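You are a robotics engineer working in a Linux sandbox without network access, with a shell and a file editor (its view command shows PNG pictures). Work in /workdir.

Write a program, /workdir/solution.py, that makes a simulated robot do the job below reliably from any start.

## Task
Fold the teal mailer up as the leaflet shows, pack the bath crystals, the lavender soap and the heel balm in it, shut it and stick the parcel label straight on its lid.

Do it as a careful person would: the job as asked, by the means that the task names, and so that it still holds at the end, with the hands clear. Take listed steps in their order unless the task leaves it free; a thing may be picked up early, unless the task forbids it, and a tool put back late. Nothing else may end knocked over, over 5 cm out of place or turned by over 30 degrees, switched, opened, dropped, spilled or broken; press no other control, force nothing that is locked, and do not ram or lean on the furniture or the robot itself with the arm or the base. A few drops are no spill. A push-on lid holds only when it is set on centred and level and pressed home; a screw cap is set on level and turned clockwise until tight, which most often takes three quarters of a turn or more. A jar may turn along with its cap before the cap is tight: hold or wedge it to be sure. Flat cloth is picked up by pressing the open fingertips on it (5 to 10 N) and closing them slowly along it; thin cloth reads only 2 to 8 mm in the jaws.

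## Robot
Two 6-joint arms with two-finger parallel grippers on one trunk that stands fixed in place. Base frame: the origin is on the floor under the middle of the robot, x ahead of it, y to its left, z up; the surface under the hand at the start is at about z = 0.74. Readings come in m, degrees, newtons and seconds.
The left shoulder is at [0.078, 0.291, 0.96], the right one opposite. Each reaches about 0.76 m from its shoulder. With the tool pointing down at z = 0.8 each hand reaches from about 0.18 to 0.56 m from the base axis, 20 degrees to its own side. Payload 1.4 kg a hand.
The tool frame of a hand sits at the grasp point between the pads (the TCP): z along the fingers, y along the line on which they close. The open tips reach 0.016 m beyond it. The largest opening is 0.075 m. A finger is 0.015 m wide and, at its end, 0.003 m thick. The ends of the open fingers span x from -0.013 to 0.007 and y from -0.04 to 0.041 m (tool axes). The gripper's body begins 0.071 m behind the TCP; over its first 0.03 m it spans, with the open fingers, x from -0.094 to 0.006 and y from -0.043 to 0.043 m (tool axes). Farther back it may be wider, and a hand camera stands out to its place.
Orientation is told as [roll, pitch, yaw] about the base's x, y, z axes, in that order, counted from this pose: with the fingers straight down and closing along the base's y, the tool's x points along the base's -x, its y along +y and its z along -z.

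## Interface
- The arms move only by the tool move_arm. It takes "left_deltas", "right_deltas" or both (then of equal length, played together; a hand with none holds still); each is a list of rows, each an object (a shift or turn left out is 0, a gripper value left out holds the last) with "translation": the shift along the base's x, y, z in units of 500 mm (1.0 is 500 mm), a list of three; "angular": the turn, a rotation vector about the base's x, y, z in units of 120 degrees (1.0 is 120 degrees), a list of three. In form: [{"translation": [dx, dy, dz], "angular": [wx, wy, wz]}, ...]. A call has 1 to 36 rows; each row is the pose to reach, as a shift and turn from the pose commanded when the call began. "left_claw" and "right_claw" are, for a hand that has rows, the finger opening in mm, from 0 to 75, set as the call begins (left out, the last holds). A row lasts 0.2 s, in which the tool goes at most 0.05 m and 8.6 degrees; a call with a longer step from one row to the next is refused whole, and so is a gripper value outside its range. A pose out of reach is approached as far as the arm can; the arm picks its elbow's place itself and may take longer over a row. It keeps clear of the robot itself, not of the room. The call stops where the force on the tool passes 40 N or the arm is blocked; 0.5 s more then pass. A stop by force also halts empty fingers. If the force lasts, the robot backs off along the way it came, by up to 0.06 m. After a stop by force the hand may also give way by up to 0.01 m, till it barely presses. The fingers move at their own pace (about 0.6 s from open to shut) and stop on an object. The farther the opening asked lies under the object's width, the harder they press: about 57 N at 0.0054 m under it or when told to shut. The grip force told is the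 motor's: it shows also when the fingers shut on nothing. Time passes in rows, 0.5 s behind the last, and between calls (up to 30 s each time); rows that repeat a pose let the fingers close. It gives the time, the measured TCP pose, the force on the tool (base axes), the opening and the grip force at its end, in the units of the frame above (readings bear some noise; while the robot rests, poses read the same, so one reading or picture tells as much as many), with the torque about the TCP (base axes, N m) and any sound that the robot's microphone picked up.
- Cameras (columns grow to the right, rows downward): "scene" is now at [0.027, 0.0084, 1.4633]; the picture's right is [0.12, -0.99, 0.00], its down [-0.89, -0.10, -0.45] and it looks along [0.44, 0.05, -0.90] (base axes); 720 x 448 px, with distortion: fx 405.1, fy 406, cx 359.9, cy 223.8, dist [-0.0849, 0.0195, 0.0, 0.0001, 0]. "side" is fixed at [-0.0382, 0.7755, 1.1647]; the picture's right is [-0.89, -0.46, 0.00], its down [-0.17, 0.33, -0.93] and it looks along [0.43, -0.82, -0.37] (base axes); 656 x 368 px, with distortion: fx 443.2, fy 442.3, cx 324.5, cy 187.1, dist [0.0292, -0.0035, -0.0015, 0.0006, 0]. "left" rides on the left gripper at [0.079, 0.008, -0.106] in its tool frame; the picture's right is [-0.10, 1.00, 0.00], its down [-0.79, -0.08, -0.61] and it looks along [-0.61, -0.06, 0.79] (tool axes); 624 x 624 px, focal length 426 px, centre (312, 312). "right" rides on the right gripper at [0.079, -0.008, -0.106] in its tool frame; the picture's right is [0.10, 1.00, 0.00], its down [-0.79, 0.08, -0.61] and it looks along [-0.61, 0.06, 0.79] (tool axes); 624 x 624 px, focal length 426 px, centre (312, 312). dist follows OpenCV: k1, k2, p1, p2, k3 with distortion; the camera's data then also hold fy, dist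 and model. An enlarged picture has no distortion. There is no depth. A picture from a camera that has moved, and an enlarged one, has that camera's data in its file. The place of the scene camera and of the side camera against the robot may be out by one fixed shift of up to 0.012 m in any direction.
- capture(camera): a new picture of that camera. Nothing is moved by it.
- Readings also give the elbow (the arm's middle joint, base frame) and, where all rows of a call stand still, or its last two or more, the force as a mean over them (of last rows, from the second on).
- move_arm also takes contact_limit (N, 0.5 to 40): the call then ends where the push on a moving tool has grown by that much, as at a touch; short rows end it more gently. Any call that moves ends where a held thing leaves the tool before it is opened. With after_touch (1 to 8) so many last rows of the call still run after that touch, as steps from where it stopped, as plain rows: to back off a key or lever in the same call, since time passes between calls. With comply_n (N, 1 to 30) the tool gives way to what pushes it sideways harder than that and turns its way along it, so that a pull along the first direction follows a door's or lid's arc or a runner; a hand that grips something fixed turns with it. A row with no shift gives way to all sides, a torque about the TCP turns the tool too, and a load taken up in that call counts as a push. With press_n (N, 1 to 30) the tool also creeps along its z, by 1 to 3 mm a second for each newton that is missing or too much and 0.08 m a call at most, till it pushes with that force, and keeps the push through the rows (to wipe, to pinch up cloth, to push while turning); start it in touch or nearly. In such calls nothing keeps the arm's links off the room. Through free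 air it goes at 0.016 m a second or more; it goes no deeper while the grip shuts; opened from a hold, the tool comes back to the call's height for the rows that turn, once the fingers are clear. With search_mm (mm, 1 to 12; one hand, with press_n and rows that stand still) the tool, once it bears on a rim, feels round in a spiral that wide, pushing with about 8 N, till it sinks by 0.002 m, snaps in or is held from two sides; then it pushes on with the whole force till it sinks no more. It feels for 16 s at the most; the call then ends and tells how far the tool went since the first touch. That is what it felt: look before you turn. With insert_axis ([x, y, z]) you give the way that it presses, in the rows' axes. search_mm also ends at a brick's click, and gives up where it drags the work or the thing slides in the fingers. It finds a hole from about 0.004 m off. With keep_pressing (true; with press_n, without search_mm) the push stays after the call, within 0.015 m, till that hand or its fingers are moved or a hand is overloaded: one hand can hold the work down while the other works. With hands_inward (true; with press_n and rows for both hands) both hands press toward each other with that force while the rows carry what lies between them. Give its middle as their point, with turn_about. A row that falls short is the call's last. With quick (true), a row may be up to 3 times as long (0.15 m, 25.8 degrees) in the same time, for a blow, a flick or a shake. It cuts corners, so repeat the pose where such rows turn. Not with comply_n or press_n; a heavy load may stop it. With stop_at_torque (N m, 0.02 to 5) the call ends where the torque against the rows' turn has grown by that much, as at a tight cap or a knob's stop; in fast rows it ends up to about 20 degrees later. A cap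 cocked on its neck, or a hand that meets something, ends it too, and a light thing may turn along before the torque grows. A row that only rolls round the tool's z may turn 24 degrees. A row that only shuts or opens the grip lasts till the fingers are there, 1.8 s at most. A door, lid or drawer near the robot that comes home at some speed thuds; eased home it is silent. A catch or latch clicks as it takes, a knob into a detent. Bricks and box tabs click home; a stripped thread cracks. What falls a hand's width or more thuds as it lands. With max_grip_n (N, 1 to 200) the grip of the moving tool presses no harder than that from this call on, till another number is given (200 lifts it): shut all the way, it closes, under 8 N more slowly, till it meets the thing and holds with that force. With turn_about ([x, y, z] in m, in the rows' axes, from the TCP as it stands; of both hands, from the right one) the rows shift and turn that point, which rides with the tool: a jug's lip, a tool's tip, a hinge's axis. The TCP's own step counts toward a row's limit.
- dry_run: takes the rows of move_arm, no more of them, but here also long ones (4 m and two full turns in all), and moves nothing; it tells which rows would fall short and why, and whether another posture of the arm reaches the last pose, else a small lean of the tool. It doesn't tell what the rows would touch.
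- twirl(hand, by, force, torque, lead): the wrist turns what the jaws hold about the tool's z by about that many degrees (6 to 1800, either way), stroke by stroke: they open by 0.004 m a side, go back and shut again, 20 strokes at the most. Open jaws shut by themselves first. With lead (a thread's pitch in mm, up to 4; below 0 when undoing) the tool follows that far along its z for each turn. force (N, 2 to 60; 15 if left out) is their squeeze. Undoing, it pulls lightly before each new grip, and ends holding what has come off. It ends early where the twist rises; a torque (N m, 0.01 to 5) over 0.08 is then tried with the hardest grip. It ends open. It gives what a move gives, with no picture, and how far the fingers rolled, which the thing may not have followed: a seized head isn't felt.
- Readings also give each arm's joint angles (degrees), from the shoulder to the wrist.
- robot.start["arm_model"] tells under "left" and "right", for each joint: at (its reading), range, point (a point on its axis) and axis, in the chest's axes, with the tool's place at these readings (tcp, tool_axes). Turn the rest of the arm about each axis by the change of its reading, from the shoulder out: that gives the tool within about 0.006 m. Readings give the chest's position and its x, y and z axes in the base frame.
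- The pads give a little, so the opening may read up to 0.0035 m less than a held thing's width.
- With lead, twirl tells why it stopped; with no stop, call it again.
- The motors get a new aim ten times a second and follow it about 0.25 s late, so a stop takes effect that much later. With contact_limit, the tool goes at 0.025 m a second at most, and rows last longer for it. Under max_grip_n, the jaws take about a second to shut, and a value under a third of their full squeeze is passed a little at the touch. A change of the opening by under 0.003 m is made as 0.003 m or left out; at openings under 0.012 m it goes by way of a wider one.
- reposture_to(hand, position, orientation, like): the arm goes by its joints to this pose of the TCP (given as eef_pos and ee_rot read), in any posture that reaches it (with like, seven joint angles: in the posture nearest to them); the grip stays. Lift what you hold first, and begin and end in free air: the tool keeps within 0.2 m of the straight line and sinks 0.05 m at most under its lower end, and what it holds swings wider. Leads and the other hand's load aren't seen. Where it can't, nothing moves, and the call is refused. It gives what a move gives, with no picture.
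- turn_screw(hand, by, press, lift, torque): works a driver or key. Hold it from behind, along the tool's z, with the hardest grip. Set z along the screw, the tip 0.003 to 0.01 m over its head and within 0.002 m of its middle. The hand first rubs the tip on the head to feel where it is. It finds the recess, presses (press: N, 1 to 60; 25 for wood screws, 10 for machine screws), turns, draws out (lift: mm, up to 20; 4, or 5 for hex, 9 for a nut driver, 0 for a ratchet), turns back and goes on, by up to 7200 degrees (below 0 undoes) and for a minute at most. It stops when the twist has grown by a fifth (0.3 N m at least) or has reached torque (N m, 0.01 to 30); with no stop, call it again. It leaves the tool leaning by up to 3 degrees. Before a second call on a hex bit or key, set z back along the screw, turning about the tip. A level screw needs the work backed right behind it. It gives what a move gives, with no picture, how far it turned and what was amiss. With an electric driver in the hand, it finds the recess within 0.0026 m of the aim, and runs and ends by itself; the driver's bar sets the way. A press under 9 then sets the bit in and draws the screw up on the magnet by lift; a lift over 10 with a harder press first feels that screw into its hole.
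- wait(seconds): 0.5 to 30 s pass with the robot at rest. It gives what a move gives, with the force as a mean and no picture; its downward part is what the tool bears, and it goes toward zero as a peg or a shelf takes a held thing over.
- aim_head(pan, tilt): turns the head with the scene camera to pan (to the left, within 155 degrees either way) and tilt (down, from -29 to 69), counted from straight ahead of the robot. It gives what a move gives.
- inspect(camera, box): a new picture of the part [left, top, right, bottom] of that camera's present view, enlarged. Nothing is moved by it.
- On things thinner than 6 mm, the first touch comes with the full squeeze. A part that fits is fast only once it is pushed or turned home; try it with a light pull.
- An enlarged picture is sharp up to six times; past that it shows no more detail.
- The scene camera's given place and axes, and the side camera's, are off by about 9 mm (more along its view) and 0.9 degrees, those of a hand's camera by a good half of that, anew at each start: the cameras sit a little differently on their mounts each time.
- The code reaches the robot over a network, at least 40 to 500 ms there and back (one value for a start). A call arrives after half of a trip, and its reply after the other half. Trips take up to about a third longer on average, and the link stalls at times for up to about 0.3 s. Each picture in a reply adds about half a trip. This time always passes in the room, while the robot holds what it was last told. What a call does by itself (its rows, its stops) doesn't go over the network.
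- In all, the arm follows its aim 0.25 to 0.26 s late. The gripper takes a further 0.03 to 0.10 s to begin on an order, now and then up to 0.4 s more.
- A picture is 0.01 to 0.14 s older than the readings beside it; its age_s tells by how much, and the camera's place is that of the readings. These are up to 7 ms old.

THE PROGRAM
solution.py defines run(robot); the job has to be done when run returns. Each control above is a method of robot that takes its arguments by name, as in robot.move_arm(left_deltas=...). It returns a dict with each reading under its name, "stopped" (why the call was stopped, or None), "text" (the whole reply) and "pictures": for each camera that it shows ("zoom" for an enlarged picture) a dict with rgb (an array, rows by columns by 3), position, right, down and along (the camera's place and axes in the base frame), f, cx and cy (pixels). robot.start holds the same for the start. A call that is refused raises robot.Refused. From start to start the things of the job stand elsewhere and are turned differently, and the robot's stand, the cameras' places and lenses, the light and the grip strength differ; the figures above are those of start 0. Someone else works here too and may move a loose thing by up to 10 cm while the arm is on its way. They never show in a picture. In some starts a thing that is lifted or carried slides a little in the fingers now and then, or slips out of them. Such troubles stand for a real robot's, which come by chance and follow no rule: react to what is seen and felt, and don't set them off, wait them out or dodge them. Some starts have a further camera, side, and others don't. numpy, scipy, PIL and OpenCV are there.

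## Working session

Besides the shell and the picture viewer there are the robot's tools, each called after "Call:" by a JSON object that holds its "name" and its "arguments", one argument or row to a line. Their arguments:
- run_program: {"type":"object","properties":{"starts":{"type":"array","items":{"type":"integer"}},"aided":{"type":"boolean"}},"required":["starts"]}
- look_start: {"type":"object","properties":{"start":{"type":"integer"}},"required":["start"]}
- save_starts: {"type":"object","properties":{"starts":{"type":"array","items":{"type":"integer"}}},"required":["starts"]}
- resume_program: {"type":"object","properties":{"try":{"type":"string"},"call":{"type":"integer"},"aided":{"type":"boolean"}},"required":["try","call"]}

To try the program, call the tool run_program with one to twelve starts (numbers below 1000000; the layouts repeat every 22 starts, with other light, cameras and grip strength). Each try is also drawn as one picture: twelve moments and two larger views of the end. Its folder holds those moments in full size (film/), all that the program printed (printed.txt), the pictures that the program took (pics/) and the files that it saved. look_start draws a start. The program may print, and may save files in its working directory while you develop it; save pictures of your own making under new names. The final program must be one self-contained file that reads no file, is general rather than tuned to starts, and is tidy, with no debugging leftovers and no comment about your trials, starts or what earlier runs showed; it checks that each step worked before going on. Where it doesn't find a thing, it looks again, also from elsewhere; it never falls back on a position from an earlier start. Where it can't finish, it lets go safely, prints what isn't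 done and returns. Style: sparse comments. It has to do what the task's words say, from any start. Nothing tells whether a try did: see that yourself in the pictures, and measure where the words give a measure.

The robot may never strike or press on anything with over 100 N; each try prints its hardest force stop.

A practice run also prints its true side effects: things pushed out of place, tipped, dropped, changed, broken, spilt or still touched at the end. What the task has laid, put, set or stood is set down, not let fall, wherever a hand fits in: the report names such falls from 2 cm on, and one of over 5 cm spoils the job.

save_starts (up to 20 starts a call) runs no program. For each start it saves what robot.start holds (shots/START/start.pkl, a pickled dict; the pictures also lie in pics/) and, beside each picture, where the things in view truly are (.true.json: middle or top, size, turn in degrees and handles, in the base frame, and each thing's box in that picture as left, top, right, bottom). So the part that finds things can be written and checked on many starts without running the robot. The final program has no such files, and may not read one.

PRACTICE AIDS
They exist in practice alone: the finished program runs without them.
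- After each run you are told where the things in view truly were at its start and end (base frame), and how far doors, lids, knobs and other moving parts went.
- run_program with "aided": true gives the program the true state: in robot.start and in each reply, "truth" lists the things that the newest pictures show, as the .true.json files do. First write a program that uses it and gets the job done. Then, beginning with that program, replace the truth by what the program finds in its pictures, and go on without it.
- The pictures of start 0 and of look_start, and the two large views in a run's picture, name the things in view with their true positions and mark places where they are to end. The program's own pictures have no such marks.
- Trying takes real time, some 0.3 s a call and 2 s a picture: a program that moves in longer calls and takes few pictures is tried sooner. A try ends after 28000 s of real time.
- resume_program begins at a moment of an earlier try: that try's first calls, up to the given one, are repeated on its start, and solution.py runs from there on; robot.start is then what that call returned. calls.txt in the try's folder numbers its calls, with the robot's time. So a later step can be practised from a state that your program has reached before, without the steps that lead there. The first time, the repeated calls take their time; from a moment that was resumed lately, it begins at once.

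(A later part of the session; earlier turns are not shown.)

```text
truly, at the start (base frame, m): teal mailer middle [0.43, 0.1, 0.741], turned -117.0 degrees; bath crystals middle [0.448, 0.386, 0.748], turned 62.0 degrees; teal mailer inside top [0.434, 0.098, 0.743], turned -117.0 degrees; lavender soap middle [0.645, 0.344, 0.748], turned -28.0 degrees; heel balm middle [0.379, -0.382, 0.748], turned -79.0 degrees; parcel label middle [0.536, -0.32, 0.815], turned -86.0 degrees; teal mailer right inner wall middle [0.341, -0.078, 0.741], turned to 0.0 degrees (shut 90.0, open 0.0); teal mailer right wall top middle [0.356, -0.047, 0.741], turned to 0.0 degrees (shut 90.0, open 0.0); teal mailer front wall middle [0.35, 0.141, 0.741], turned to 0.0 degrees (shut 90.0, open 0.0); teal mailer right outer wall middle [0.372, -0.016, 0.741], turned to -0.0 degrees (shut 90.0, open 0.0); teal mailer right front ear middle [0.296, 0.032, 0.741], turned to -0.0 degrees (shut 90.0, open 0.0); teal mailer right back ear middle [0.455, -0.048, 0.741], turned to 0.0 degrees (shut 90.0, open 0.0); teal mailer left front ear middle [0.405, 0.248, 0.741], turned to -0.0 degrees (shut 90.0, open 0.0); teal mailer left outer wall middle [0.489, 0.216, 0.741], turned to -0.0 degrees (shut 90.0, open 0.0); teal mailer right lid wing middle [0.542, -0.079, 0.741], turned to 0.0 degrees (shut 90.0, open 0.0); teal mailer left wall top middle [0.504, 0.247, 0.741], turned to 0.0 degrees (shut 90.0, open 0.0)
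truly, at the end (base frame, m): teal mailer middle [0.393, -0.01, 0.741], turned -91.0 degrees; bath crystals middle [0.397, 0.023, 0.751], turned -2.0 degrees; teal mailer inside top [0.397, -0.01, 0.743], turned -91.0 degrees; lavender soap middle [0.397, -0.042, 0.751], turned -1.0 degrees; heel balm middle [0.399, 0.02, 0.767], turned -2.0 degrees; parcel label middle [0.396, -0.025, 0.805], turned -91.0 degrees; label feeder middle [0.569, -0.318, 0.777], turned -86.0 degrees; teal mailer right wall top middle [0.391, -0.105, 0.805], turned to 89.2 degrees (shut 90.0, open 0.0); teal mailer right front ear middle [0.358, -0.104, 0.772], turned to 89.5 degrees (shut 90.0, open 0.0); teal mailer left wall top middle [0.395, 0.085, 0.805], turned to 88.6 degrees (shut 90.0, open 0.0); teal mailer right outer wall middle [0.391, -0.108, 0.773], turned to 89.6 degrees (shut 90.0, open 0.0); teal mailer right inner wall middle [0.391, -0.101, 0.774], turned to 90.2 degrees (shut 90.0, open 0.0); teal mailer left front ear middle [0.362, 0.086, 0.772], turned to 89.5 degrees (shut 90.0, open 0.0); teal mailer right lid wing middle [0.392, -0.097, 0.779], turned to 90.3 degrees (shut 90.0, open 0.0); teal mailer left outer wall middle [0.395, 0.089, 0.773], turned to 89.6 degrees (shut 90.0, open 0.0); teal mailer right back ear middle [0.423, -0.106, 0.771], turned to 89.5 degrees (shut 90.0, open 0.0)
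truly, parts that move: teal mailer right inner wall turns from 90 (shut) to 0 (open) degrees: 0 at the start, 0 to 107.5 on the way, 90.2 at the end; teal mailer right wall top turns from 90 (shut) to 0 (open) degrees: 0 at the start, -0.1 to 99.4 on the way, 89.2 at the end; teal mailer front wall turns from 90 (shut) to 0 (open) degrees: 0 at the start, 0 to 143.7 on the way, 89.4 at the end; teal mailer right outer wall turns from 90 (shut) to 0 (open) degrees: -0 at the start, -0.1 to 90.4 on the way, 89.6 at the end; teal mailer right front ear turns from 90 (shut) to 0 (open) degrees: -0 at the start, -20.5 to 150.6 on the way, 89.5 at the end; teal mailer right back ear turns from 90 (shut) to 0 (open) degrees: 0 at the start, 0 to 156.8 on the way, 89.5 at the end; teal mailer left front ear turns from 90 (shut) to 0 (open) degrees: -0 at the start, -20.5 to 151.9 on the way, 89.5 at the end; teal mailer left outer wall turns from 90 (shut) to 0 (open) degrees: -0 at the start, -0.1 to 90.4 on the way, 89.6 at the end

start 228: the program ran to its end; ended at 1929 s after 884 calls; force stops 0; side effects: none; picture: runs/110_start228/film.png
truly, at the start (base frame, m): teal mailer middle [0.362, 0.006, 0.741], turned -74.0 degrees; bath crystals middle [0.54, 0.295, 0.748], turned -168.0 degrees; teal mailer inside top [0.366, 0.007, 0.743], turned -74.0 degrees; lavender soap middle [0.41, 0.428, 0.748], turned 11.0 degrees; heel balm middle [0.413, -0.345, 0.748], turned 74.0 degrees; parcel label middle [0.529, -0.183, 0.815], turned -119.0 degrees; teal mailer left outer wall middle [0.326, 0.131, 0.741], turned to -0.0 degrees (shut 90.0, open 0.0); teal mailer left wall top middle [0.316, 0.164, 0.741], turned to 0.0 degrees (shut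 90.0, open 0.0); teal mailer left front ear middle [0.242, 0.097, 0.741], turned to -0.0 degrees (shut 90.0, open 0.0); teal mailer left inner wall middle [0.306, 0.197, 0.741], turned to 0.0 degrees (shut 90.0, open 0.0); teal mailer left back ear middle [0.414, 0.147, 0.741], turned to 0.0 degrees (shut 90.0, open 0.0); teal mailer front wall middle [0.275, -0.019, 0.741], turned to 0.0 degrees (shut 90.0, open 0.0); teal mailer right front ear middle [0.31, -0.136, 0.741], turned to -0.0 degrees (shut 90.0, open 0.0); teal mailer back wall middle [0.449, 0.031, 0.741], turned to -0.0 degrees (shut 90.0, open 0.0); teal mailer left lid wing middle [0.504, 0.162, 0.741], turned to 0.0 degrees (shut 90.0, open 0.0); teal mailer right outer wall middle [0.398, -0.119, 0.741], turned to -0.0 degrees (shut 90.0, open 0.0)
truly, at the end (base frame, m): teal mailer middle [0.379, 0.003, 0.741], turned -90.0 degrees; bath crystals middle [0.385, 0.037, 0.751], turned 177.0 degrees; teal mailer inside top [0.383, 0.003, 0.743], turned -90.0 degrees; lavender soap middle [0.382, -0.03, 0.751], turned -1.0 degrees; heel balm middle [0.384, 0.031, 0.767], turned -3.0 degrees; parcel label middle [0.384, -0.015, 0.805], turned -90.0 degrees; teal mailer right wall top middle [0.379, -0.092, 0.805], turned to 89.7 degrees (shut 90.0, open 0.0); teal mailer left wall top middle [0.379, 0.099, 0.805], turned to 85.8 degrees (shut 90.0, open 0.0); teal mailer right front ear middle [0.346, -0.092, 0.772], turned to 89.5 degrees (shut 90.0, open 0.0); teal mailer left front ear middle [0.346, 0.099, 0.772], turned to 89.5 degrees (shut 90.0, open 0.0); teal mailer right outer wall middle [0.379, -0.095, 0.773], turned to 89.6 degrees (shut 90.0, open 0.0); teal mailer left outer wall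 middle [0.379, 0.102, 0.773], turned to 89.6 degrees (shut 90.0, open 0.0); teal mailer right inner wall middle [0.379, -0.088, 0.774], turned to 89.7 degrees (shut 90.0, open 0.0); teal mailer right lid wing middle [0.38, -0.083, 0.779], turned to 91.6 degrees (shut 90.0, open 0.0); teal mailer left inner wall middle [0.379, 0.095, 0.774], turned to 93.6 degrees (shut 90.0, open 0.0); teal mailer left lid wing middle [0.38, 0.089, 0.779], turned to 92.5 degrees (shut 90.0, open 0.0)
truly, parts that move: teal mailer left outer wall turns from 90 (shut) to 0 (open) degrees: -0 at the start, -0.1 to 90.4 on the way, 89.6 at the end; teal mailer left wall top turns from 90 (shut) to 0 (open) degrees: 0 at the start, -0.1 to 88.8 on the way, 85.8 at the end; teal mailer left front ear turns from 90 (shut) to 0 (open) degrees: -0 at the start, -13.3 to 151.2 on the way, 89.5 at the end; teal mailer left inner wall turns from 90 (shut) to 0 (open) degrees: 0 at the start, 0 to 113.4 on the way, 93.6 at the end; teal mailer left back ear turns from 90 (shut) to 0 (open) degrees: 0 at the start, 0 to 157.2 on the way, 89.5 at the end; teal mailer front wall turns from 90 (shut) to 0 (open) degrees: 0 at the start, 0 to 141.2 on the way, 89.4 at the end; teal mailer right front ear turns from 90 (shut) to 0 (open) degrees: -0 at the start, -13.3 to 151.4 on the way, 89.5 at the end; teal mailer back wall turns from 90 (shut) to 0 (open) degrees: -0 at the start, -0.1 to 91.2 on the way, 90.8 at the end

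start 229: the program ran to its end; ended at 1722 s after 860 calls; force stops 0; side effects: none; picture: runs/110_start229/film.png
truly, at the start (base frame, m): teal mailer middle [0.392, 0.098, 0.741], turned -94.0 degrees; bath crystals middle [0.552, 0.483, 0.748], turned 148.0 degrees; teal mailer inside top [0.396, 0.098, 0.743], turned -94.0 degrees; lavender soap middle [0.58, 0.33, 0.748], turned 148.0 degrees; heel balm middle [0.462, -0.228, 0.748], turned -18.0 degrees; parcel label middle [0.587, -0.288, 0.815], turned -50.0 degrees; teal mailer left front ear middle [0.31, 0.224, 0.741], turned to -0.0 degrees (shut 90.0, open 0.0); teal mailer left outer wall middle [0.4, 0.228, 0.741], turned to -0.0 degrees (shut 90.0, open 0.0); teal mailer left wall top middle [0.402, 0.262, 0.741], turned to 0.0 degrees (shut 90.0, open 0.0); teal mailer left inner wall middle [0.404, 0.297, 0.741], turned to 0.0 degrees (shut 90.0, open 0.0); teal mailer front wall middle [0.302, 0.103, 0.741], turned to 0.0 degrees (shut 90.0, open 0.0); teal mailer left back ear middle [0.488, 0.213, 0.741], turned to 0.0 degrees (shut 90.0, open 0.0); teal mailer back wall middle [0.482, 0.092, 0.741], turned to -0.0 degrees (shut 90.0, open 0.0); teal mailer right front ear middle [0.295, -0.018, 0.741], turned to -0.0 degrees (shut 90.0, open 0.0); teal mailer left lid wing middle [0.578, 0.197, 0.741], turned to 0.0 degrees (shut 90.0, open 0.0); teal mailer right outer wall middle [0.384, -0.032, 0.741], turned to -0.0 degrees (shut 90.0, open 0.0)
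truly, at the end (base frame, m): teal mailer middle [0.379, -0.015, 0.741], turned -92.0 degrees; bath crystals middle [0.385, 0.022, 0.751], turned 176.0 degrees; teal mailer inside top [0.383, -0.015, 0.743], turned -92.0 degrees; lavender soap middle [0.382, -0.047, 0.751], turned 176.0 degrees; heel balm middle [0.386, 0.016, 0.767], turned -3.0 degrees; parcel label middle [0.382, -0.032, 0.805], turned -92.0 degrees; teal mailer right wall top middle [0.375, -0.11, 0.805], turned to 89.7 degrees (shut 90.0, open 0.0); teal mailer left wall top middle [0.382, 0.08, 0.805], turned to 89.4 degrees (shut 90.0, open 0.0); teal mailer left front ear middle [0.349, 0.081, 0.772], turned to 89.5 degrees (shut 90.0, open 0.0); teal mailer right front ear middle [0.342, -0.109, 0.772], turned to 89.5 degrees (shut 90.0, open 0.0); teal mailer right outer wall middle [0.375, -0.114, 0.773], turned to 89.6 degrees (shut 90.0, open 0.0); teal mailer left outer wall middle [0.382, 0.083, 0.773], turned to 89.6 degrees (shut 90.0, open 0.0); teal mailer left inner wall middle [0.382, 0.076, 0.774], turned to 89.9 degrees (shut 90.0, open 0.0); teal mailer right inner wall middle [0.375, -0.107, 0.774], turned to 89.7 degrees (shut 90.0, open 0.0); teal mailer left lid wing middle [0.383, 0.071, 0.779], turned to 91.5 degrees (shut 90.0, open 0.0); teal mailer right lid wing middle [0.376, -0.101, 0.779], turned to 93.9 degrees (shut 90.0, open 0.0)
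truly, parts that move: teal mailer left front ear turns from 90 (shut) to 0 (open) degrees: -0 at the start, -28.1 to 152.1 on the way, 89.5 at the end; teal mailer left outer wall turns from 90 (shut) to 0 (open) degrees: -0 at the start, -0.1 to 90.4 on the way, 89.6 at the end; teal mailer left wall top turns from 90 (shut) to 0 (open) degrees: 0 at the start, 0 to 99.3 on the way, 89.4 at the end; teal mailer left inner wall turns from 90 (shut) to 0 (open) degrees: 0 at the start, 0 to 108 on the way, 89.9 at the end; teal mailer front wall turns from 90 (shut) to 0 (open) degrees: 0 at the start, 0 to 147.1 on the way, 89.4 at the end; teal mailer left back ear turns from 90 (shut) to 0 (open) degrees: 0 at the start, 0 to 156.8 on the way, 89.5 at the end; teal mailer back wall turns from 90 (shut) to 0 (open) degrees: -0 at the start, -0 to 91.2 on the way, 90.8 at the end; teal mailer right front ear turns from 90 (shut) to 0 (open) degrees: -0 at the start, -28.1 to 151.4 on the way, 89.5 at the end

start 230: the program ran to its end; ended at 1800 s after 892 calls; force stops 0; side effects: none; picture: runs/110_start230/film.png
truly, at the start (base frame, m): teal mailer middle [0.444, 0.052, 0.741], turned -88.0 degrees; bath crystals middle [0.583, 0.31, 0.748], turned 137.0 degrees; teal mailer inside top [0.448, 0.053, 0.743], turned -88.0 degrees; lavender soap middle [0.416, 0.357, 0.748], turned 74.0 degrees; heel balm middle [0.434, -0.247, 0.748], turned -126.0 degrees; parcel label middle [0.551, -0.366, 0.815], turned -120.0 degrees; teal mailer left front ear middle [0.351, 0.171, 0.741], turned to -0.0 degrees (shut 90.0, open 0.0); teal mailer left wall top middle [0.438, 0.217, 0.741], turned to 0.0 degrees (shut 90.0, open 0.0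); teal mailer left outer wall middle [0.44, 0.182, 0.741], turned to -0.0 degrees (shut 90.0, open 0.0); teal mailer left inner wall middle [0.437, 0.251, 0.741], turned to 0.0 degrees (shut 90.0, open 0.0); teal mailer front wall middle [0.354, 0.049, 0.741], turned to 0.0 degrees (shut 90.0, open 0.0); teal mailer left back ear middle [0.529, 0.177, 0.741], turned to 0.0 degrees (shut 90.0, open 0.0); teal mailer back wall middle [0.535, 0.055, 0.741], turned to -0.0 degrees (shut 90.0, open 0.0); teal mailer right front ear middle [0.359, -0.072, 0.741], turned to -0.0 degrees (shut 90.0, open 0.0); teal mailer left lid wing middle [0.62, 0.169, 0.741], turned to 0.0 degrees (shut 90.0, open 0.0); label feeder middle [0.579, -0.382, 0.777], turned -120.0 degrees
truly, at the end (base frame, m): teal mailer middle [0.381, 0.001, 0.741], turned -91.0 degrees; bath crystals middle [0.377, 0.037, 0.751], turned 178.0 degrees; teal mailer inside top [0.385, 0.001, 0.743], turned -91.0 degrees; lavender soap middle [0.379, -0.032, 0.751], turned -1.0 degrees; heel balm middle [0.383, 0.035, 0.767], turned 179.0 degrees; parcel label middle [0.392, -0.015, 0.838], turned -91.0 degrees; label feeder middle [0.579, -0.382, 0.777], turned -120.0 degrees; teal mailer right wall top middle [0.379, -0.094, 0.805], turned to 89.5 degrees (shut 90.0, open 0.0); teal mailer right lid wing middle [0.376, -0.085, 0.818], turned to 91.6 degrees (shut 90.0, open 0.0); teal mailer left wall top middle [0.383, 0.097, 0.805], turned to 88.2 degrees (shut 90.0, open 0.0); teal mailer left lid wing middle [0.379, 0.089, 0.818], turned to 89.5 degrees (shut 90.0, open 0.0); teal mailer right front ear middle [0.347, -0.093, 0.771], turned to 89.5 degrees (shut 90.0, open 0.0); teal mailer right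 outer wall middle [0.379, -0.097, 0.773], turned to 89.6 degrees (shut 90.0, open 0.0); teal mailer left front ear middle [0.35, 0.097, 0.771], turned to 89.5 degrees (shut 90.0, open 0.0); teal mailer right inner wall middle [0.38, -0.09, 0.774], turned to 89.9 degrees (shut 90.0, open 0.0); teal mailer left outer wall middle [0.383, 0.1, 0.773], turned to 89.6 degrees (shut 90.0, open 0.0)
truly, parts that move: teal mailer left front ear turns from 90 (shut) to 0 (open) degrees: -0 at the start, -20 to 152 on the way, 89.5 at the end; teal mailer left wall top turns from 90 (shut) to 0 (open) degrees: 0 at the start, 0 to 98.6 on the way, 88.2 at the end; teal mailer left outer wall turns from 90 (shut) to 0 (open) degrees: -0 at the start, -0.1 to 90.4 on the way, 89.6 at the end; teal mailer left inner wall turns from 90 (shut) to 0 (open) degrees: 0 at the start, 0 to 110.8 on the way, 91.2 at the end; teal mailer front wall turns from 90 (shut) to 0 (open) degrees: 0 at the start, 0 to 143.5 on the way, 90.9 at the end; teal mailer left back ear turns from 90 (shut) to 0 (open) degrees: 0 at the start, -0.1 to 160.7 on the way, 89.5 at the end; teal mailer back wall turns from 90 (shut) to 0 (open) degrees: -0 at the start, -0.1 to 91.2 on the way, 91.2 at the end; teal mailer right front ear turns from 90 (shut) to 0 (open) degrees: -0 at the start, -20 to 151 on the way, 89.5 at the end
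Stopped: the label is not on the lid. Not done: stick the label on.

start 231: the program ran to its end; ended at 1964 s after 844 calls; force stops 0; side effects: none; picture: runs/110_start231/film.png
truly, at the start (base frame, m): teal mailer middle [0.405, -0.035, 0.741], turned -113.0 degrees; bath crystals middle [0.538, 0.255, 0.748], turned -107.0 degrees; teal mailer inside top [0.409, -0.037, 0.743], turned -113.0 degrees; lavender soap middle [0.568, 0.365, 0.748], turned 87.0 degrees; heel balm middle [0.463, -0.506, 0.748], turned 0.0 degrees; parcel label middle [0.649, -0.328, 0.815], turned -84.0 degrees; teal mailer right inner wall middle [0.328, -0.219, 0.741], turned to 0.0 degrees (shut 90.0, open 0.0); teal mailer left front ear middle [0.369, 0.111, 0.741], turned to -0.0 degrees (shut 90.0, open 0.0); teal mailer right wall top middle [0.342, -0.187, 0.741], turned to 0.0 degrees (shut 90.0, open 0.0); teal mailer left inner wall middle [0.482, 0.149, 0.741], turned to 0.0 degrees (shut 90.0, open 0.0); teal mailer left wall top middle [0.469, 0.117, 0.741], turned to 0.0 degrees (shut 90.0, open 0.0); teal mailer right outer wall middle [0.355, -0.155, 0.741], turned to -0.0 degrees (shut 90.0, open 0.0); teal mailer right back ear middle [0.441, -0.181, 0.741], turned to 0.0 degrees (shut 90.0, open 0.0)
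truly, at the end (base frame, m): teal mailer middle [0.382, 0.001, 0.741], turned -90.0 degrees; bath crystals middle [0.386, 0.033, 0.751], turned -180.0 degrees; teal mailer inside top [0.386, 0.001, 0.743], turned -90.0 degrees; lavender soap middle [0.384, -0.033, 0.751], turned 0.0 degrees; parcel label middle [0.386, -0.016, 0.805], turned -89.0 degrees; teal mailer right wall top middle [0.382, -0.094, 0.805], turned to 89.2 degrees (shut 90.0, open 0.0); teal mailer left wall top middle [0.382, 0.096, 0.805], turned to 88.2 degrees (shut 90.0, open 0.0); teal mailer right front ear middle [0.349, -0.094, 0.772], turned to 89.5 degrees (shut 90.0, open 0.0); teal mailer left front ear middle [0.349, 0.096, 0.772], turned to 89.5 degrees (shut 90.0, open 0.0); teal mailer right outer wall middle [0.382, -0.098, 0.773], turned to 89.6 degrees (shut 90.0, open 0.0); teal mailer left outer wall middle [0.382, 0.099, 0.773], turned to 89.6 degrees (shut 90.0, open 0.0); teal mailer right inner wall middle [0.382, -0.091, 0.774], turned to 90.2 degrees (shut 90.0, open 0.0); teal mailer right lid wing middle [0.383, -0.085, 0.779], turned to 91.9 degrees (shut 90.0, open 0.0); teal mailer left inner wall middle [0.382, 0.092, 0.774], turned to 91.1 degrees (shut 90.0, open 0.0); teal mailer left lid wing middle [0.383, 0.087, 0.779], turned to 91.2 degrees (shut 90.0, open 0.0); teal mailer right back ear middle [0.414, -0.094, 0.771], turned to 89.5 degrees (shut 90.0, open 0.0)
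truly, parts that move: teal mailer right inner wall turns from 90 (shut) to 0 (open) degrees: 0 at the start, 0 to 107.3 on the way, 90.2 at the end; teal mailer left front ear turns from 90 (shut) to 0 (open) degrees: -0 at the start, -26.3 to 151.1 on the way, 89.5 at the end; teal mailer right wall top turns from 90 (shut) to 0 (open) degrees: 0 at the start, -0.1 to 99.3 on the way, 89.2 at the end; teal mailer left inner wall turns from 90 (shut) to 0 (open) degrees: 0 at the start, 0 to 110.1 on the way, 91.1 at the end; teal mailer left wall top turns from 90 (shut) to 0 (open) degrees: 0 at the start, 0 to 99.2 on the way, 88.2 at the end; teal mailer right outer wall turns from 90 (shut) to 0 (open) degrees: -0 at the start, -0.1 to 90.4 on the way, 89.6 at the end; teal mailer right back ear turns from 90 (shut) to 0 (open) degrees: 0 at the start, 0 to 158.5 on the way, 89.5 at the end; teal mailer right front ear turns from 90 (shut) to 0 (open) degrees: -0 at the start, -26.3 to 151.3 on the way, 89.5 at the end

start 232: the program ran to its end; ended at 2085 s after 876 calls; force stops 0; side effects: none; picture: runs/110_start232/film.png
truly, at the start (base frame, m): teal mailer middle [0.425, 0.105, 0.741], turned -120.0 degrees; bath crystals middle [0.507, 0.407, 0.748], turned -57.0 degrees; teal mailer inside top [0.428, 0.103, 0.743], turned -120.0 degrees; lavender soap middle [0.335, 0.398, 0.748], turned -18.0 degrees; heel balm middle [0.342, -0.211, 0.748], turned -136.0 degrees; parcel label middle [0.487, -0.25, 0.815], turned -57.0 degrees; teal mailer left front ear middle [0.408, 0.254, 0.741], turned to -0.0 degrees (shut 90.0, open 0.0); teal mailer right inner wall middle [0.325, -0.068, 0.741], turned to 0.0 degrees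 (shut 90.0, open 0.0); teal mailer right wall top middle [0.342, -0.038, 0.741], turned to 0.0 degrees (shut 90.0, open 0.0); teal mailer front wall middle [0.346, 0.15, 0.741], turned to 0.0 degrees (shut 90.0, open 0.0); teal mailer right front ear middle [0.287, 0.044, 0.741], turned to -0.0 degrees (shut 90.0, open 0.0); teal mailer left outer wall middle [0.489, 0.217, 0.741], turned to -0.0 degrees (shut 90.0, open 0.0); teal mailer right outer wall middle [0.36, -0.008, 0.741], turned to -0.0 degrees (shut 90.0, open 0.0); teal mailer left wall top middle [0.507, 0.248, 0.741], turned to 0.0 degrees (shut 90.0, open 0.0); teal mailer left inner wall middle [0.524, 0.277, 0.741], turned to 0.0 degrees (shut 90.0, open 0.0); teal mailer right back ear middle [0.441, -0.045, 0.741], turned to 0.0 degrees (shut 90.0, open 0.0)
truly, at the end (base frame, m): teal mailer middle [0.382, -0.003, 0.741], turned -91.0 degrees; bath crystals middle [0.386, 0.029, 0.751], turned -1.0 degrees; teal mailer inside top [0.386, -0.003, 0.743], turned -91.0 degrees; lavender soap middle [0.38, -0.036, 0.751], turned -1.0 degrees; heel balm middle [0.39, 0.028, 0.767], turned 179.0 degrees; parcel label middle [0.387, -0.019, 0.804], turned -90.0 degrees; label feeder middle [0.515, -0.232, 0.777], turned -57.0 degrees; teal mailer right wall top middle [0.381, -0.099, 0.805], turned to 89.0 degrees (shut 90.0, open 0.0); teal mailer right front ear middle [0.348, -0.098, 0.772], turned to 89.5 degrees (shut 90.0, open 0.0); teal mailer right outer wall middle [0.381, -0.102, 0.773], turned to 89.6 degrees (shut 90.0, open 0.0); teal mailer left wall top middle [0.384, 0.092, 0.805], turned to 86.9 degrees (shut 90.0, open 0.0); teal mailer right inner wall middle [0.381, -0.095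, 0.774], turned to 90.3 degrees (shut 90.0, open 0.0); teal mailer left front ear middle [0.351, 0.092, 0.772], turned to 89.5 degrees (shut 90.0, open 0.0); teal mailer right lid wing middle [0.382, -0.089, 0.779], turned to 92.1 degrees (shut 90.0, open 0.0); teal mailer left outer wall middle [0.384, 0.095, 0.773], turned to 89.6 degrees (shut 90.0, open 0.0); teal mailer right back ear middle [0.413, -0.099, 0.771], turned to 89.5 degrees (shut 90.0, open 0.0)
truly, parts that move: teal mailer left front ear turns from 90 (shut) to 0 (open) degrees: -0 at the start, -14.9 to 151.5 on the way, 89.5 at the end; teal mailer right inner wall turns from 90 (shut) to 0 (open) degrees: 0 at the start, 0 to 111.2 on the way, 90.3 at the end; teal mailer right wall top turns from 90 (shut) to 0 (open) degrees: 0 at the start, 0 to 99.3 on the way, 89 at the end; teal mailer front wall turns from 90 (shut) to 0 (open) degrees: 0 at the start, 0 to 142 on the way, 89.4 at the end; teal mailer right front ear turns from 90 (shut) to 0 (open) degrees: -0 at the start, -14.9 to 151.5 on the way, 89.5 at the end; teal mailer left outer wall turns from 90 (shut) to 0 (open) degrees: -0 at the start, -0.1 to 90.4 on the way, 89.6 at the end; teal mailer right outer wall turns from 90 (shut) to 0 (open) degrees: -0 at the start, -0.1 to 90.4 on the way, 89.6 at the end; teal mailer left wall top turns from 90 (shut) to 0 (open) degrees: 0 at the start, 0 to 92.1 on the way, 86.9 at the end

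start 233: the program ran to its end; ended at 1674 s after 836 calls; force stops 0; side effects: none; picture: runs/110_start233/film.png
truly, at the start (base frame, m): teal mailer middle [0.404, -0.062, 0.741], turned -84.0 degrees; bath crystals middle [0.575, 0.251, 0.748], turned -56.0 degrees; teal mailer inside top [0.408, -0.061, 0.743], turned -84.0 degrees; lavender soap middle [0.444, 0.21, 0.748], turned -40.0 degrees; heel balm middle [0.333, -0.357, 0.748], turned -93.0 degrees; parcel label middle [0.56, -0.291, 0.815], turned -108.0 degrees; teal mailer left front ear middle [0.302, 0.049, 0.741], turned to -0.0 degrees (shut 90.0, open 0.0); teal mailer left outer wall middle [0.389, 0.067, 0.741], turned to -0.0 degrees (shut 90.0, open 0.0); teal mailer left wall top middle [0.385, 0.102, 0.741], turned to 0.0 degrees (shut 90.0, open 0.0); teal mailer left inner wall middle [0.381, 0.136, 0.741], turned to 0.0 degrees (shut 90.0, open 0.0); teal mailer front wall middle [0.314, -0.072, 0.741], turned to 0.0 degrees (shut 90.0, open 0.0); teal mailer left back ear middle [0.479, 0.069, 0.741], turned to 0.0 degrees (shut 90.0, open 0.0); teal mailer back wall middle [0.494, -0.052, 0.741], turned to -0.0 degrees (shut 90.0, open 0.0); teal mailer right front ear middle [0.329, -0.192, 0.741], turned to -0.0 degrees (shut 90.0, open 0.0); teal mailer left lid wing middle [0.57, 0.068, 0.741], turned to 0.0 degrees (shut 90.0, open 0.0); teal mailer right outer wall middle [0.419, -0.191, 0.741], turned to -0.0 degrees (shut 90.0, open 0.0)
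truly, at the end (base frame, m): teal mailer middle [0.403, -0.009, 0.741], turned -91.0 degrees; bath crystals middle [0.41, 0.023, 0.751], turned -2.0 degrees; teal mailer inside top [0.407, -0.009, 0.743], turned -91.0 degrees; lavender soap middle [0.406, -0.044, 0.751], turned -1.0 degrees; heel balm middle [0.406, 0.019, 0.767], turned 0.0 degrees; parcel label middle [0.408, -0.022, 0.805], turned -90.0 degrees; teal mailer right wall top middle [0.402, -0.104, 0.805], turned to 89.7 degrees (shut 90.0, open 0.0); teal mailer left wall top middle [0.404, 0.086, 0.805], turned to 88.9 degrees (shut 90.0, open 0.0); teal mailer right front ear middle [0.369, -0.103, 0.772], turned to 89.5 degrees (shut 90.0, open 0.0); label feeder middle [0.592, -0.301, 0.777], turned -108.0 degrees; teal mailer right outer wall middle [0.402, -0.107, 0.773], turned to 89.6 degrees (shut 90.0, open 0.0); teal mailer left front ear middle [0.371, 0.087, 0.772], turned to 89.5 degrees (shut 90.0, open 0.0); teal mailer right inner wall middle [0.402, -0.1, 0.774], turned to 89.7 degrees (shut 90.0, open 0.0); teal mailer left outer wall middle [0.404, 0.09, 0.773], turned to 89.6 degrees (shut 90.0, open 0.0); teal mailer right lid wing middle [0.403, -0.095, 0.779], turned to 92.9 degrees (shut 90.0, open 0.0); teal mailer left inner wall middle [0.404, 0.083, 0.774], turned to 90.5 degrees (shut 90.0, open 0.0)
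truly, parts that move: teal mailer left front ear turns from 90 (shut) to 0 (open) degrees: -0 at the start, -27.9 to 151.5 on the way, 89.5 at the end; teal mailer left outer wall turns from 90 (shut) to 0 (open) degrees: -0 at the start, -0.1 to 90.4 on the way, 89.6 at the end; teal mailer left wall top turns from 90 (shut) to 0 (open) degrees: 0 at the start, -0.1 to 99.3 on the way, 88.9 at the end; teal mailer left inner wall turns from 90 (shut) to 0 (open) degrees: 0 at the start, 0 to 110.8 on the way, 90.5 at the end; teal mailer front wall turns from 90 (shut) to 0 (open) degrees: 0 at the start, 0 to 146.5 on the way, 89.4 at the end; teal mailer left back ear turns from 90 (shut) to 0 (open) degrees: 0 at the start, 0 to 155.7 on the way, 89.5 at the end; teal mailer back wall turns from 90 (shut) to 0 (open) degrees: -0 at the start, -0 to 91.2 on the way, 90.8 at the end; teal mailer right front ear turns from 90 (shut) to 0 (open) degrees: -0 at the start, -27.9 to 151.9 on the way, 89.5 at the end

start 234: the program ran to its end; ended at 569 s after 251 calls; force stops 0; side effects: none; picture: runs/110_start234/film.png
truly, at the start (base frame, m): teal mailer middle [0.41, 0.072, 0.741], turned -103.0 degrees; bath crystals middle [0.462, 0.385, 0.748], turned -147.0 degrees; teal mailer inside top [0.414, 0.071, 0.743], turned -103.0 degrees; lavender soap middle [0.606, 0.334, 0.748], turned -55.0 degrees; heel balm middle [0.338, -0.334, 0.748], turned -79.0 degrees; parcel label middle [0.565, -0.228, 0.815], turned -118.0 degrees; teal mailer right front ear middle [0.296, -0.026, 0.741], turned to -0.0 degrees (shut 90.0, open 0.0); teal mailer right wall top middle [0.372, -0.089, 0.741], turned to 0.0 degrees (shut 90.0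, open 0.0); teal mailer right inner wall middle [0.365, -0.122, 0.741], turned to 0.0 degrees (shut 90.0, open 0.0); teal mailer right outer wall middle [0.38, -0.055, 0.741], turned to -0.0 degrees (shut 90.0, open 0.0); teal mailer front wall middle [0.322, 0.092, 0.741], turned to 0.0 degrees (shut 90.0, open 0.0); teal mailer right back ear middle [0.469, -0.067, 0.741], turned to 0.0 degrees (shut 90.0, open 0.0); teal mailer back wall middle [0.498, 0.051, 0.741], turned to -0.0 degrees (shut 90.0, open 0.0); teal mailer left front ear middle [0.351, 0.21, 0.741], turned to -0.0 degrees (shut 90.0, open 0.0); teal mailer left inner wall middle [0.455, 0.266, 0.741], turned to 0.0 degrees (shut 90.0, open 0.0); teal mailer right lid wing middle [0.56, -0.077, 0.741], turned to 0.0 degrees (shut 90.0, open 0.0)
truly, at the end (base frame, m): teal mailer middle [0.367, 0.009, 0.742], turned -93.0 degrees; bath crystals middle [0.462, 0.385, 0.748], turned -147.0 degrees; teal mailer inside top [0.371, 0.008, 0.743], turned -93.0 degrees; lavender soap middle [0.606, 0.334, 0.748], turned -55.0 degrees; heel balm middle [0.426, -0.418, 0.748], turned -18.0 degrees; parcel label middle [0.565, -0.228, 0.815], turned -118.0 degrees; teal mailer left inner wall middle [0.379, 0.207, 0.742], turned to 0.0 degrees (shut 90.0, open 0.0); teal mailer left wall top middle [0.377, 0.173, 0.742], turned to 0.1 degrees (shut 90.0, open 0.0); teal mailer right inner wall middle [0.355, -0.19, 0.742], turned to 0.1 degrees (shut 90.0, open 0.0); teal mailer left front ear middle [0.286, 0.135, 0.749], turned to 0.0 degrees (shut 90.0, open 0.0); teal mailer left outer wall middle [0.375, 0.138, 0.742], turned to 0.0 degrees (shut 90.0, open 0.0); teal mailer right wall top middle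 [0.357, -0.156, 0.742], turned to 0.1 degrees (shut 90.0, open 0.0); teal mailer right front ear middle [0.271, -0.107, 0.749], turned to 0.0 degrees (shut 90.0, open 0.0); teal mailer right outer wall middle [0.359, -0.121, 0.742], turned to 0.0 degrees (shut 90.0, open 0.0); teal mailer left back ear middle [0.463, 0.124, 0.742], turned to 0.0 degrees (shut 90.0, open 0.0); teal mailer right back ear middle [0.448, -0.118, 0.742], turned to 0.1 degrees (shut 90.0, open 0.0)
truly, parts that move: teal mailer right front ear turns from 90 (shut) to 0 (open) degrees: -0 at the start, -0 to -0 on the way, 0 at the end; teal mailer right wall top turns from 90 (shut) to 0 (open) degrees: 0 at the start, -0.1 to 0.1 on the way, 0.1 at the end; teal mailer right inner wall turns from 90 (shut) to 0 (open) degrees: 0 at the start, 0 to 0.1 on the way, 0.1 at the end; teal mailer right outer wall turns from 90 (shut) to 0 (open) degrees: -0 at the start, -0 to 0.4 on the way, 0 at the end; teal mailer front wall turns from 90 (shut) to 0 (open) degrees: 0 at the start, 0 to 42.4 on the way, 14.5 at the end; teal mailer right back ear turns from 90 (shut) to 0 (open) degrees: 0 at the start, 0 to 0.1 on the way, 0.1 at the end; teal mailer back wall turns from 90 (shut) to 0 (open) degrees: -0 at the start, -0 to -0 on the way, -0 at the end; teal mailer left front ear turns from 90 (shut) to 0 (open) degrees: -0 at the start, -0 to -0 on the way, 0 at the end
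Stopped: the front does not stand. Not done: fold the mailer, pack the cartons, shut the lid, stick the label on.

start 235: the program ran to its end; ended at 1687 s after 828 calls; force stops 0; side effects: none; picture: runs/110_start235/film.png
truly, at the start (base frame, m): teal mailer middle [0.393, 0.082, 0.741], turned -95.0 degrees; bath crystals middle [0.651, 0.321, 0.748], turned -24.0 degrees; teal mailer inside top [0.397, 0.082, 0.743], turned -95.0 degrees; lavender soap middle [0.468, 0.389, 0.748], turned -75.0 degrees; heel balm middle [0.445, -0.248, 0.748], turned -52.0 degrees; parcel label middle [0.605, -0.317, 0.815], turned -65.0 degrees; teal mailer left front ear middle [0.314, 0.21, 0.741], turned to -0.0 degrees (shut 90.0, open 0.0); teal mailer front wall middle [0.303, 0.09, 0.741], turned to 0.0 degrees (shut 90.0, open 0.0); teal mailer left outer wall middle [0.404, 0.212, 0.741], turned to -0.0 degrees (shut 90.0, open 0.0); teal mailer left wall top middle [0.407, 0.246, 0.741], turned to 0.0 degrees (shut 90.0, open 0.0); teal mailer left inner wall middle [0.41, 0.281, 0.741], turned to 0.0 degrees (shut 90.0, open 0.0); teal mailer right front ear middle [0.294, -0.031, 0.741], turned to -0.0 degrees (shut 90.0, open 0.0); teal mailer left back ear middle [0.492, 0.195, 0.741], turned to 0.0 degrees (shut 90.0, open 0.0); teal mailer back wall middle [0.484, 0.075, 0.741], turned to -0.0 degrees (shut 90.0, open 0.0); teal mailer right outer wall middle [0.382, -0.047, 0.741], turned to -0.0 degrees (shut 90.0, open 0.0); teal mailer right wall top middle [0.379, -0.082, 0.741], turned to 0.0 degrees (shut 90.0, open 0.0)
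truly, at the end (base frame, m): teal mailer middle [0.385, -0.003, 0.741], turned -92.0 degrees; bath crystals middle [0.389, 0.029, 0.751], turned -3.0 degrees; teal mailer inside top [0.389, -0.003, 0.743], turned -92.0 degrees; lavender soap middle [0.385, -0.034, 0.751], turned -2.0 degrees; heel balm middle [0.392, 0.029, 0.767], turned -2.0 degrees; parcel label middle [0.389, -0.016, 0.805], turned -92.0 degrees; teal mailer right wall top middle [0.381, -0.098, 0.805], turned to 88.7 degrees (shut 90.0, open 0.0); teal mailer left wall top middle [0.389, 0.092, 0.805], turned to 89.2 degrees (shut 90.0, open 0.0); teal mailer right front ear middle [0.348, -0.097, 0.772], turned to 89.5 degrees (shut 90.0, open 0.0); teal mailer right outer wall middle [0.381, -0.102, 0.773], turned to 89.6 degrees (shut 90.0, open 0.0); teal mailer left front ear middle [0.356, 0.093, 0.772], turned to 89.5 degrees (shut 90.0, open 0.0); teal mailer right inner wall middle [0.381, -0.095, 0.774], turned to 90.7 degrees (shut 90.0, open 0.0); teal mailer left outer wall middle [0.389, 0.095, 0.773], turned to 89.6 degrees (shut 90.0, open 0.0); teal mailer right lid wing middle [0.382, -0.089, 0.779], turned to 93.5 degrees (shut 90.0, open 0.0); teal mailer right back ear middle [0.413, -0.1, 0.771], turned to 89.5 degrees (shut 90.0, open 0.0); teal mailer left inner wall middle [0.388, 0.088, 0.774], turned to 90.2 degrees (shut 90.0, open 0.0)
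truly, parts that move: teal mailer left front ear turns from 90 (shut) to 0 (open) degrees: -0 at the start, -22.6 to 151.9 on the way, 89.5 at the end; teal mailer front wall turns from 90 (shut) to 0 (open) degrees: 0 at the start, 0 to 144.5 on the way, 89.4 at the end; teal mailer left outer wall turns from 90 (shut) to 0 (open) degrees: -0 at the start, -0.1 to 90.4 on the way, 89.6 at the end; teal mailer left wall top turns from 90 (shut) to 0 (open) degrees: 0 at the start, 0 to 98.9 on the way, 89.2 at the end; teal mailer left inner wall turns from 90 (shut) to 0 (open) degrees: 0 at the start, 0 to 110.1 on the way, 90.2 at the end; teal mailer right front ear turns from 90 (shut) to 0 (open) degrees: -0 at the start, -22.6 to 151.1 on the way, 89.5 at the end; teal mailer left back ear turns from 90 (shut) to 0 (open) degrees: 0 at the start, 0 to 157.3 on the way, 89.5 at the end; teal mailer back wall turns from 90 (shut) to 0 (open) degrees: -0 at the start, -0 to 91.2 on the way, 90.8 at the end
```

```bash
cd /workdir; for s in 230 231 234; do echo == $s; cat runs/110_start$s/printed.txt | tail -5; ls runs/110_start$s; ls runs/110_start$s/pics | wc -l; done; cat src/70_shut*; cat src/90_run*
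```

```text
== 230
Stopped: the label is not on the lid. Not done: stick the label on.
calls.txt
film
film.png
pics
printed.txt
solution.py
206
== 231
calls.txt
film
film.png
pics
printed.txt
solution.py
194
== 234
Stopped: the front does not stand. Not done: fold the mailer, pack the cartons, shut the lid, stick the label on.
calls.txt
film
film.png
pics
printed.txt
solution.py
90


class Shutter(Folder):
    """Folds the lid's flaps and shuts the box."""

    def grasp(self, name, u, v, lean, **angles):
        """Fingertips at a point of a flap, pointing toward the box and leaning in from the side by this angle."""
        R, t = placed({**self.state, **angles})[name]
        outward, lean = vec(0, np.sign(v), 0), radians(lean)
        return R @ vec(u, v, 0) + t, tool_axes(R @ (vec(-cos(lean), 0, 0) - outward * sin(lean)), R @ outward)

    def pinch(self, arm, p, R, opening=.04, depth=.05, grip=60):
        self.hover(arm, p - R[:, 2] * depth, R, opening, p[2] - TABLE + .04)
        arm.line((p, R), tolerance=.003)
        if grip:
            self.nip(arm, CARD, grip)

    def fold_tuck(self, side, peak=128):
        """Pinch the tuck and turn it over while the lid leans back."""
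        arm, tuck, lid = self.arms[side], self.state.get('tuck', 0), self.state.get('lid', 0)

        def hand(angle, lid, share=0):
            frame = placed({**self.state, 'lid': lid})['lid'][0]
            force = share * (crease_moment(angle, .164) + crease_moment(abs(lid), .175)) / .1135
            return *self.grasp('tuck', .27, .055 * side, 30, tuck=angle, lid=lid), -frame[:, 2] * force, frame

        self.clamp(-side, -.04)
        self.pinch(arm, hand(tuck, lid)[0], hand(min(max(tuck, 18), 70), lid)[1])
        arm.follow([hand(tuck + (peak - tuck) * k, lid + (78 - peak - lid) * k, 1) for k in np.linspace(0, 1, 7)[1:]], 4)
        self.link.call('wait', seconds=DWELL)
        rest = peak - 56
        arm.push(hand(rest, 78 - peak, .3)[:3], hand(rest, -20)[:3], hand(rest, 78 - rest)[:3], hand(rest, -12)[:3], step=.012)
        self.let_go(arm, .04, -arm.pose()[1][:, 2] * .05)
        self.state.update(tuck=rest, lid=-15)
        self.clear(arm)
        self.let_go(self.arms[-side], .035, UP * .05)

    def hold_lid(self, side):
        def approach(lean):
            R = self.grasp('tuck', .268, .052 * side, lean, lid=max(self.state.get('lid', 0), 0))[1]
            return [(p, R), (p - R[:, 2] * .05, R)]

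        arm, p = self.arms[side], self.spot('tuck', .268, .052 * side)
        R = arm.choose(approach, (40, 47, 54, 60))[0][1]
        self.pinch(arm, p, R)
        arm.push((p, R, -UP * 5))

    def fold_wing(self, side, peak=141):
        """One fingertip takes the wing round while the other hand holds the lid."""
        arm, holder, name = self.arms[side], self.arms[-side], 'wing' + SIDES[side]
        self.hold_lid(-side)
        held, now = holder.pose(holder.goal), self.state.get(name, 0)

        def finger(angle, share=1, gap=0):
            frame = placed({**self.state, name: angle})[name][0]
            R = self.grasp(name, .196, .128 * side, 52, lid=0, **{name: np.interp(angle, (0, 90, 150), (5, 60, 80))})[1]
            bulk = abs(frame[:, 2] @ R) @ (.007, .002, 0)
            tip = self.spot(name, .196, .128 * side, -CARD / 2 - bulk - gap, **{name: angle})
            return tip, R, frame[:, 2] * share * crease_moment(angle, .104) / .041, frame

        def brace(stop):
            return *held, -UP * 5 - .8 * stop[2], np.eye(3)

        self.pinch(arm, *finger(now, gap=.012)[:2], 0, grip=0)
        stops = [finger(angle) for angle in np.linspace(now, peak, int((peak - now) / 14) + 2)[1:]]
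        self.link.follow({arm: stops, holder: [brace(stop) for stop in stops]}, 4)
        self.link.call('wait', seconds=DWELL)
        stops = [finger(peak - 60 * k, 1 - k) for k in (.25, .5, .75, 1)] + [finger(peak - 70, 0, .01)]
        self.link.push({arm: [stop[:3] for stop in stops], holder: [brace(stop)[:3] for stop in stops]}, .012)
        p, R = arm.pose(arm.goal)
        arm.line((p - R[:, 2] * .05, R), tolerance=.02)
        self.state[name] = peak - 50
        self.clear(arm)
        self.let_go(holder, .04, -held[1][:, 2] * .05)

    def shut(self, side):
        """One fingertip on the tuck and one on the lid bring the lid down and steer the tuck in."""
        arm, rest, start, v = self.arms[side], self.state['tuck'], self.state['lid'], .008 * side

        def hand(front, tilt, opening, down):
            across = self.way(cos(radians(tilt)), 0, sin(radians(tilt)))
            R = tool_axes(np.cross(self.way(0, 1), across) - self.way(0, .3 * side), self.way(0, side))
            return front + across * opening / 2 - R[:, 0] * .005 - self.way(1, 0, 1) * down * .0005, R, -UP * down, yawed(0), opening - .001

        def straddle(lid):
            return hand(self.spot('tuck', .2655, v, -CARD / 2, lid=lid, tuck=rest + 6), max(14 - .7 * lid, 0), .045, 1.5)

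        def wedge(lid, tuck, depth, down=3):
            front, (R, t) = self.spot('tuck', .2355 + depth, v, -CARD / 2, lid=lid, tuck=tuck), placed({**self.state, 'lid': lid})['lid']
            tilt = lid + tuck / 2 - 92
            across = self.way(cos(radians(tilt)), 0, sin(radians(tilt)))
            return hand(front, tilt, min(((t - front) @ R[:, 2] - CARD / 2) / (across @ R[:, 2]), .076), down)

        def press(lid, tilt, opening, down=4):
            rear = self.spot('lid', .186, v, -CARD / 2, lid=lid)
            return hand(rear - self.way(cos(radians(tilt)), 0, sin(radians(tilt))) * opening, tilt, opening, down)

        p, R, *_ = straddle(start)
        self.hover(arm, p + UP * .016 + self.way(.003, 0), R, .044, .2)
        arm.follow([straddle(lid) for lid in np.linspace(start + 2, 44, max(int((42 - start) / 6), 1) + 1)] +
                   [wedge(45, rest + 6, .037, 2), wedge(46, rest + 7, .043, 2.5), wedge(47, rest + 9, .048), *[wedge(49, 88, .049)] * 2,
                    wedge(50, 94, .049), wedge(51, 100, .049), wedge(52, 106, .048), wedge(54, 112, .047)] +
                   [wedge(lid, 113, .046) for lid in range(57, 73, 3)], 4)
        if norm(arm.pose()[0] - arm.pose(arm.goal)[0]) > .012:
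            raise Trouble('the lid did not follow')
        arm.follow([press(75, 28, .058), press(78, 20, .063), press(81, 11, .068), press(84, 3, .076), press(88, 0, .076, 6),
                    press(91, 0, .076, 8), press(92, 0, .076, 11)], 3)
        arm.stay(3)
        self.rise(arm, .14)

    def press_lid(self, side):
        arm, p, R = self.arms[side], self.at(-.04, 0, LID_TOP), self.axes(0, 10, -15 * side)
        self.hover(arm, p + UP * .04, R, .05)
        arm.push((p, R), (p, R, -UP * 15))
        arm.stay(3)
        self.rise(arm)

    def tilt_lid(self, side, end=46):
        """Slanted fingers on the lid's ridge draw it forward and keep the box on the table."""
        arm, start = self.arms[side], self.state['lid']

        def hand(lean, lid, share=1, gap=0):
            R, angle = self.axes(0, lean), radians(lid)
            pull = (crease_moment(lid - min(start, 0), .175) / .1135 - 3 * sin(angle)) / cos(angle)
            tip = self.spot('lid', .2365, .01 * side, -CARD / 2, lid=lid) + R @ (-.007 - gap, 0, .017)
            return tip, R, self.way(-pull, 0, -3) * share, np.eye(3)

        stops = arm.choose(lambda lean: [hand(lean, start, 0, .014), *[hand(lean, lid) for lid in np.linspace(start, end, 8)[1:]],
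                                         hand(lean, end - 14, .5), hand(lean, end - 28, 0, .012)], (35, 42))
        self.hover(arm, *stops[0][:2], 0, .215)
        arm.follow(stops[1:-2], 1.2)
        self.link.call('wait', seconds=DWELL)
        arm.push(*[stop[:3] for stop in stops[-2:]])
        self.rise(arm, .21)

    def lid_angle(self):
        tuck = self.state['tuck']
        self.observe('lid', rivals=[{'lid': lid} for lid in range(-15, 50, 18)] + [{'lid': 91, 'tuck': 89}])
        mouth = [self.at(u, v, LID_TOP) for u in np.arange(-.045, .05, .004) for v in np.arange(-.07, .07, .004)]
        covered = sample(self.view['mask'], project(self.view, mouth)).mean() > .93
        if not covered and self.state['lid'] > 60:
            self.observe('lid', rivals=[{'lid': 25, 'tuck': tuck}])
        self.state['tuck'] = tuck
        if covered:
            self.state['lid'] = self.lid_from_side(1)
        self.note('angle', 'lid', self.state['lid'])
        return self.state['lid']

    def lid_from_side(self, side):
        """From above, a lid that is nearly down looks shut; a low hand camera sees its slope."""
        arm = self.arms[side]
        self.hover(arm, self.at(0, .15 * side, .1), self.axes(-90 * side, 0, -40 * side), .075)
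        self.link.call('wait', seconds=.5)
        pic, fits = arm.look(), []
        for lid in (50, 72, 81, 90):
            x, _, share = fit_outline(lambda x: [({**self.state, 'lid': x[6], 'tuck': 180 - x[6]}, moved_camera(pic, x[:6]))],
                                      [0] * 6 + [lid], [.004] * 3 + [.015] * 3 + [5])
            fits.append((share, x[6]))
        self.note('side', fits)
        self.clear()
        return max(fits)[1]

    def close(self, place):
        for side in SIDES:
            name = 'wing' + SIDES[side]
            self.shift_box(*place)
            self.until(f'the {name} is not folded', lambda: self.angle(name) > 84, lambda: self.fold_wing(side))
        self.until('the tuck is not folded', lambda: self.angle('tuck') > 62, lambda: self.fold_tuck(1))
        self.shift_box(*place)
        self.until('the lid does not lean forward', lambda: self.lid_angle() > 11, lambda: self.tilt_lid(1))
        self.until('the lid is not shut', lambda: self.lid_angle() > 86,
                   lambda: self.shut(1) if self.state['lid'] < 68 else self.press_lid(1), 4)
        self.state.update(lid=91, tuck=89)



def run(robot):
    job = Labeller(robot)
    todo = ['fold the mailer', 'pack the cartons', 'shut the lid', 'stick the label on']
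    try:
        job.calibrate()
        ears, walls, box = job.plan_places()
        job.make_room()
        for step in (lambda: job.fold(ears, walls), lambda: job.pack(box), lambda: job.close(box), lambda: job.stick(box)):
            step()
            todo.pop(0)
        job.clear()
    except Exception as trouble:
        print(f'Stopped: {trouble}. Not done: {", ".join(todo)}.')
        with contextlib.suppress(Trouble, robot.Refused):
            job.withdraw()
```

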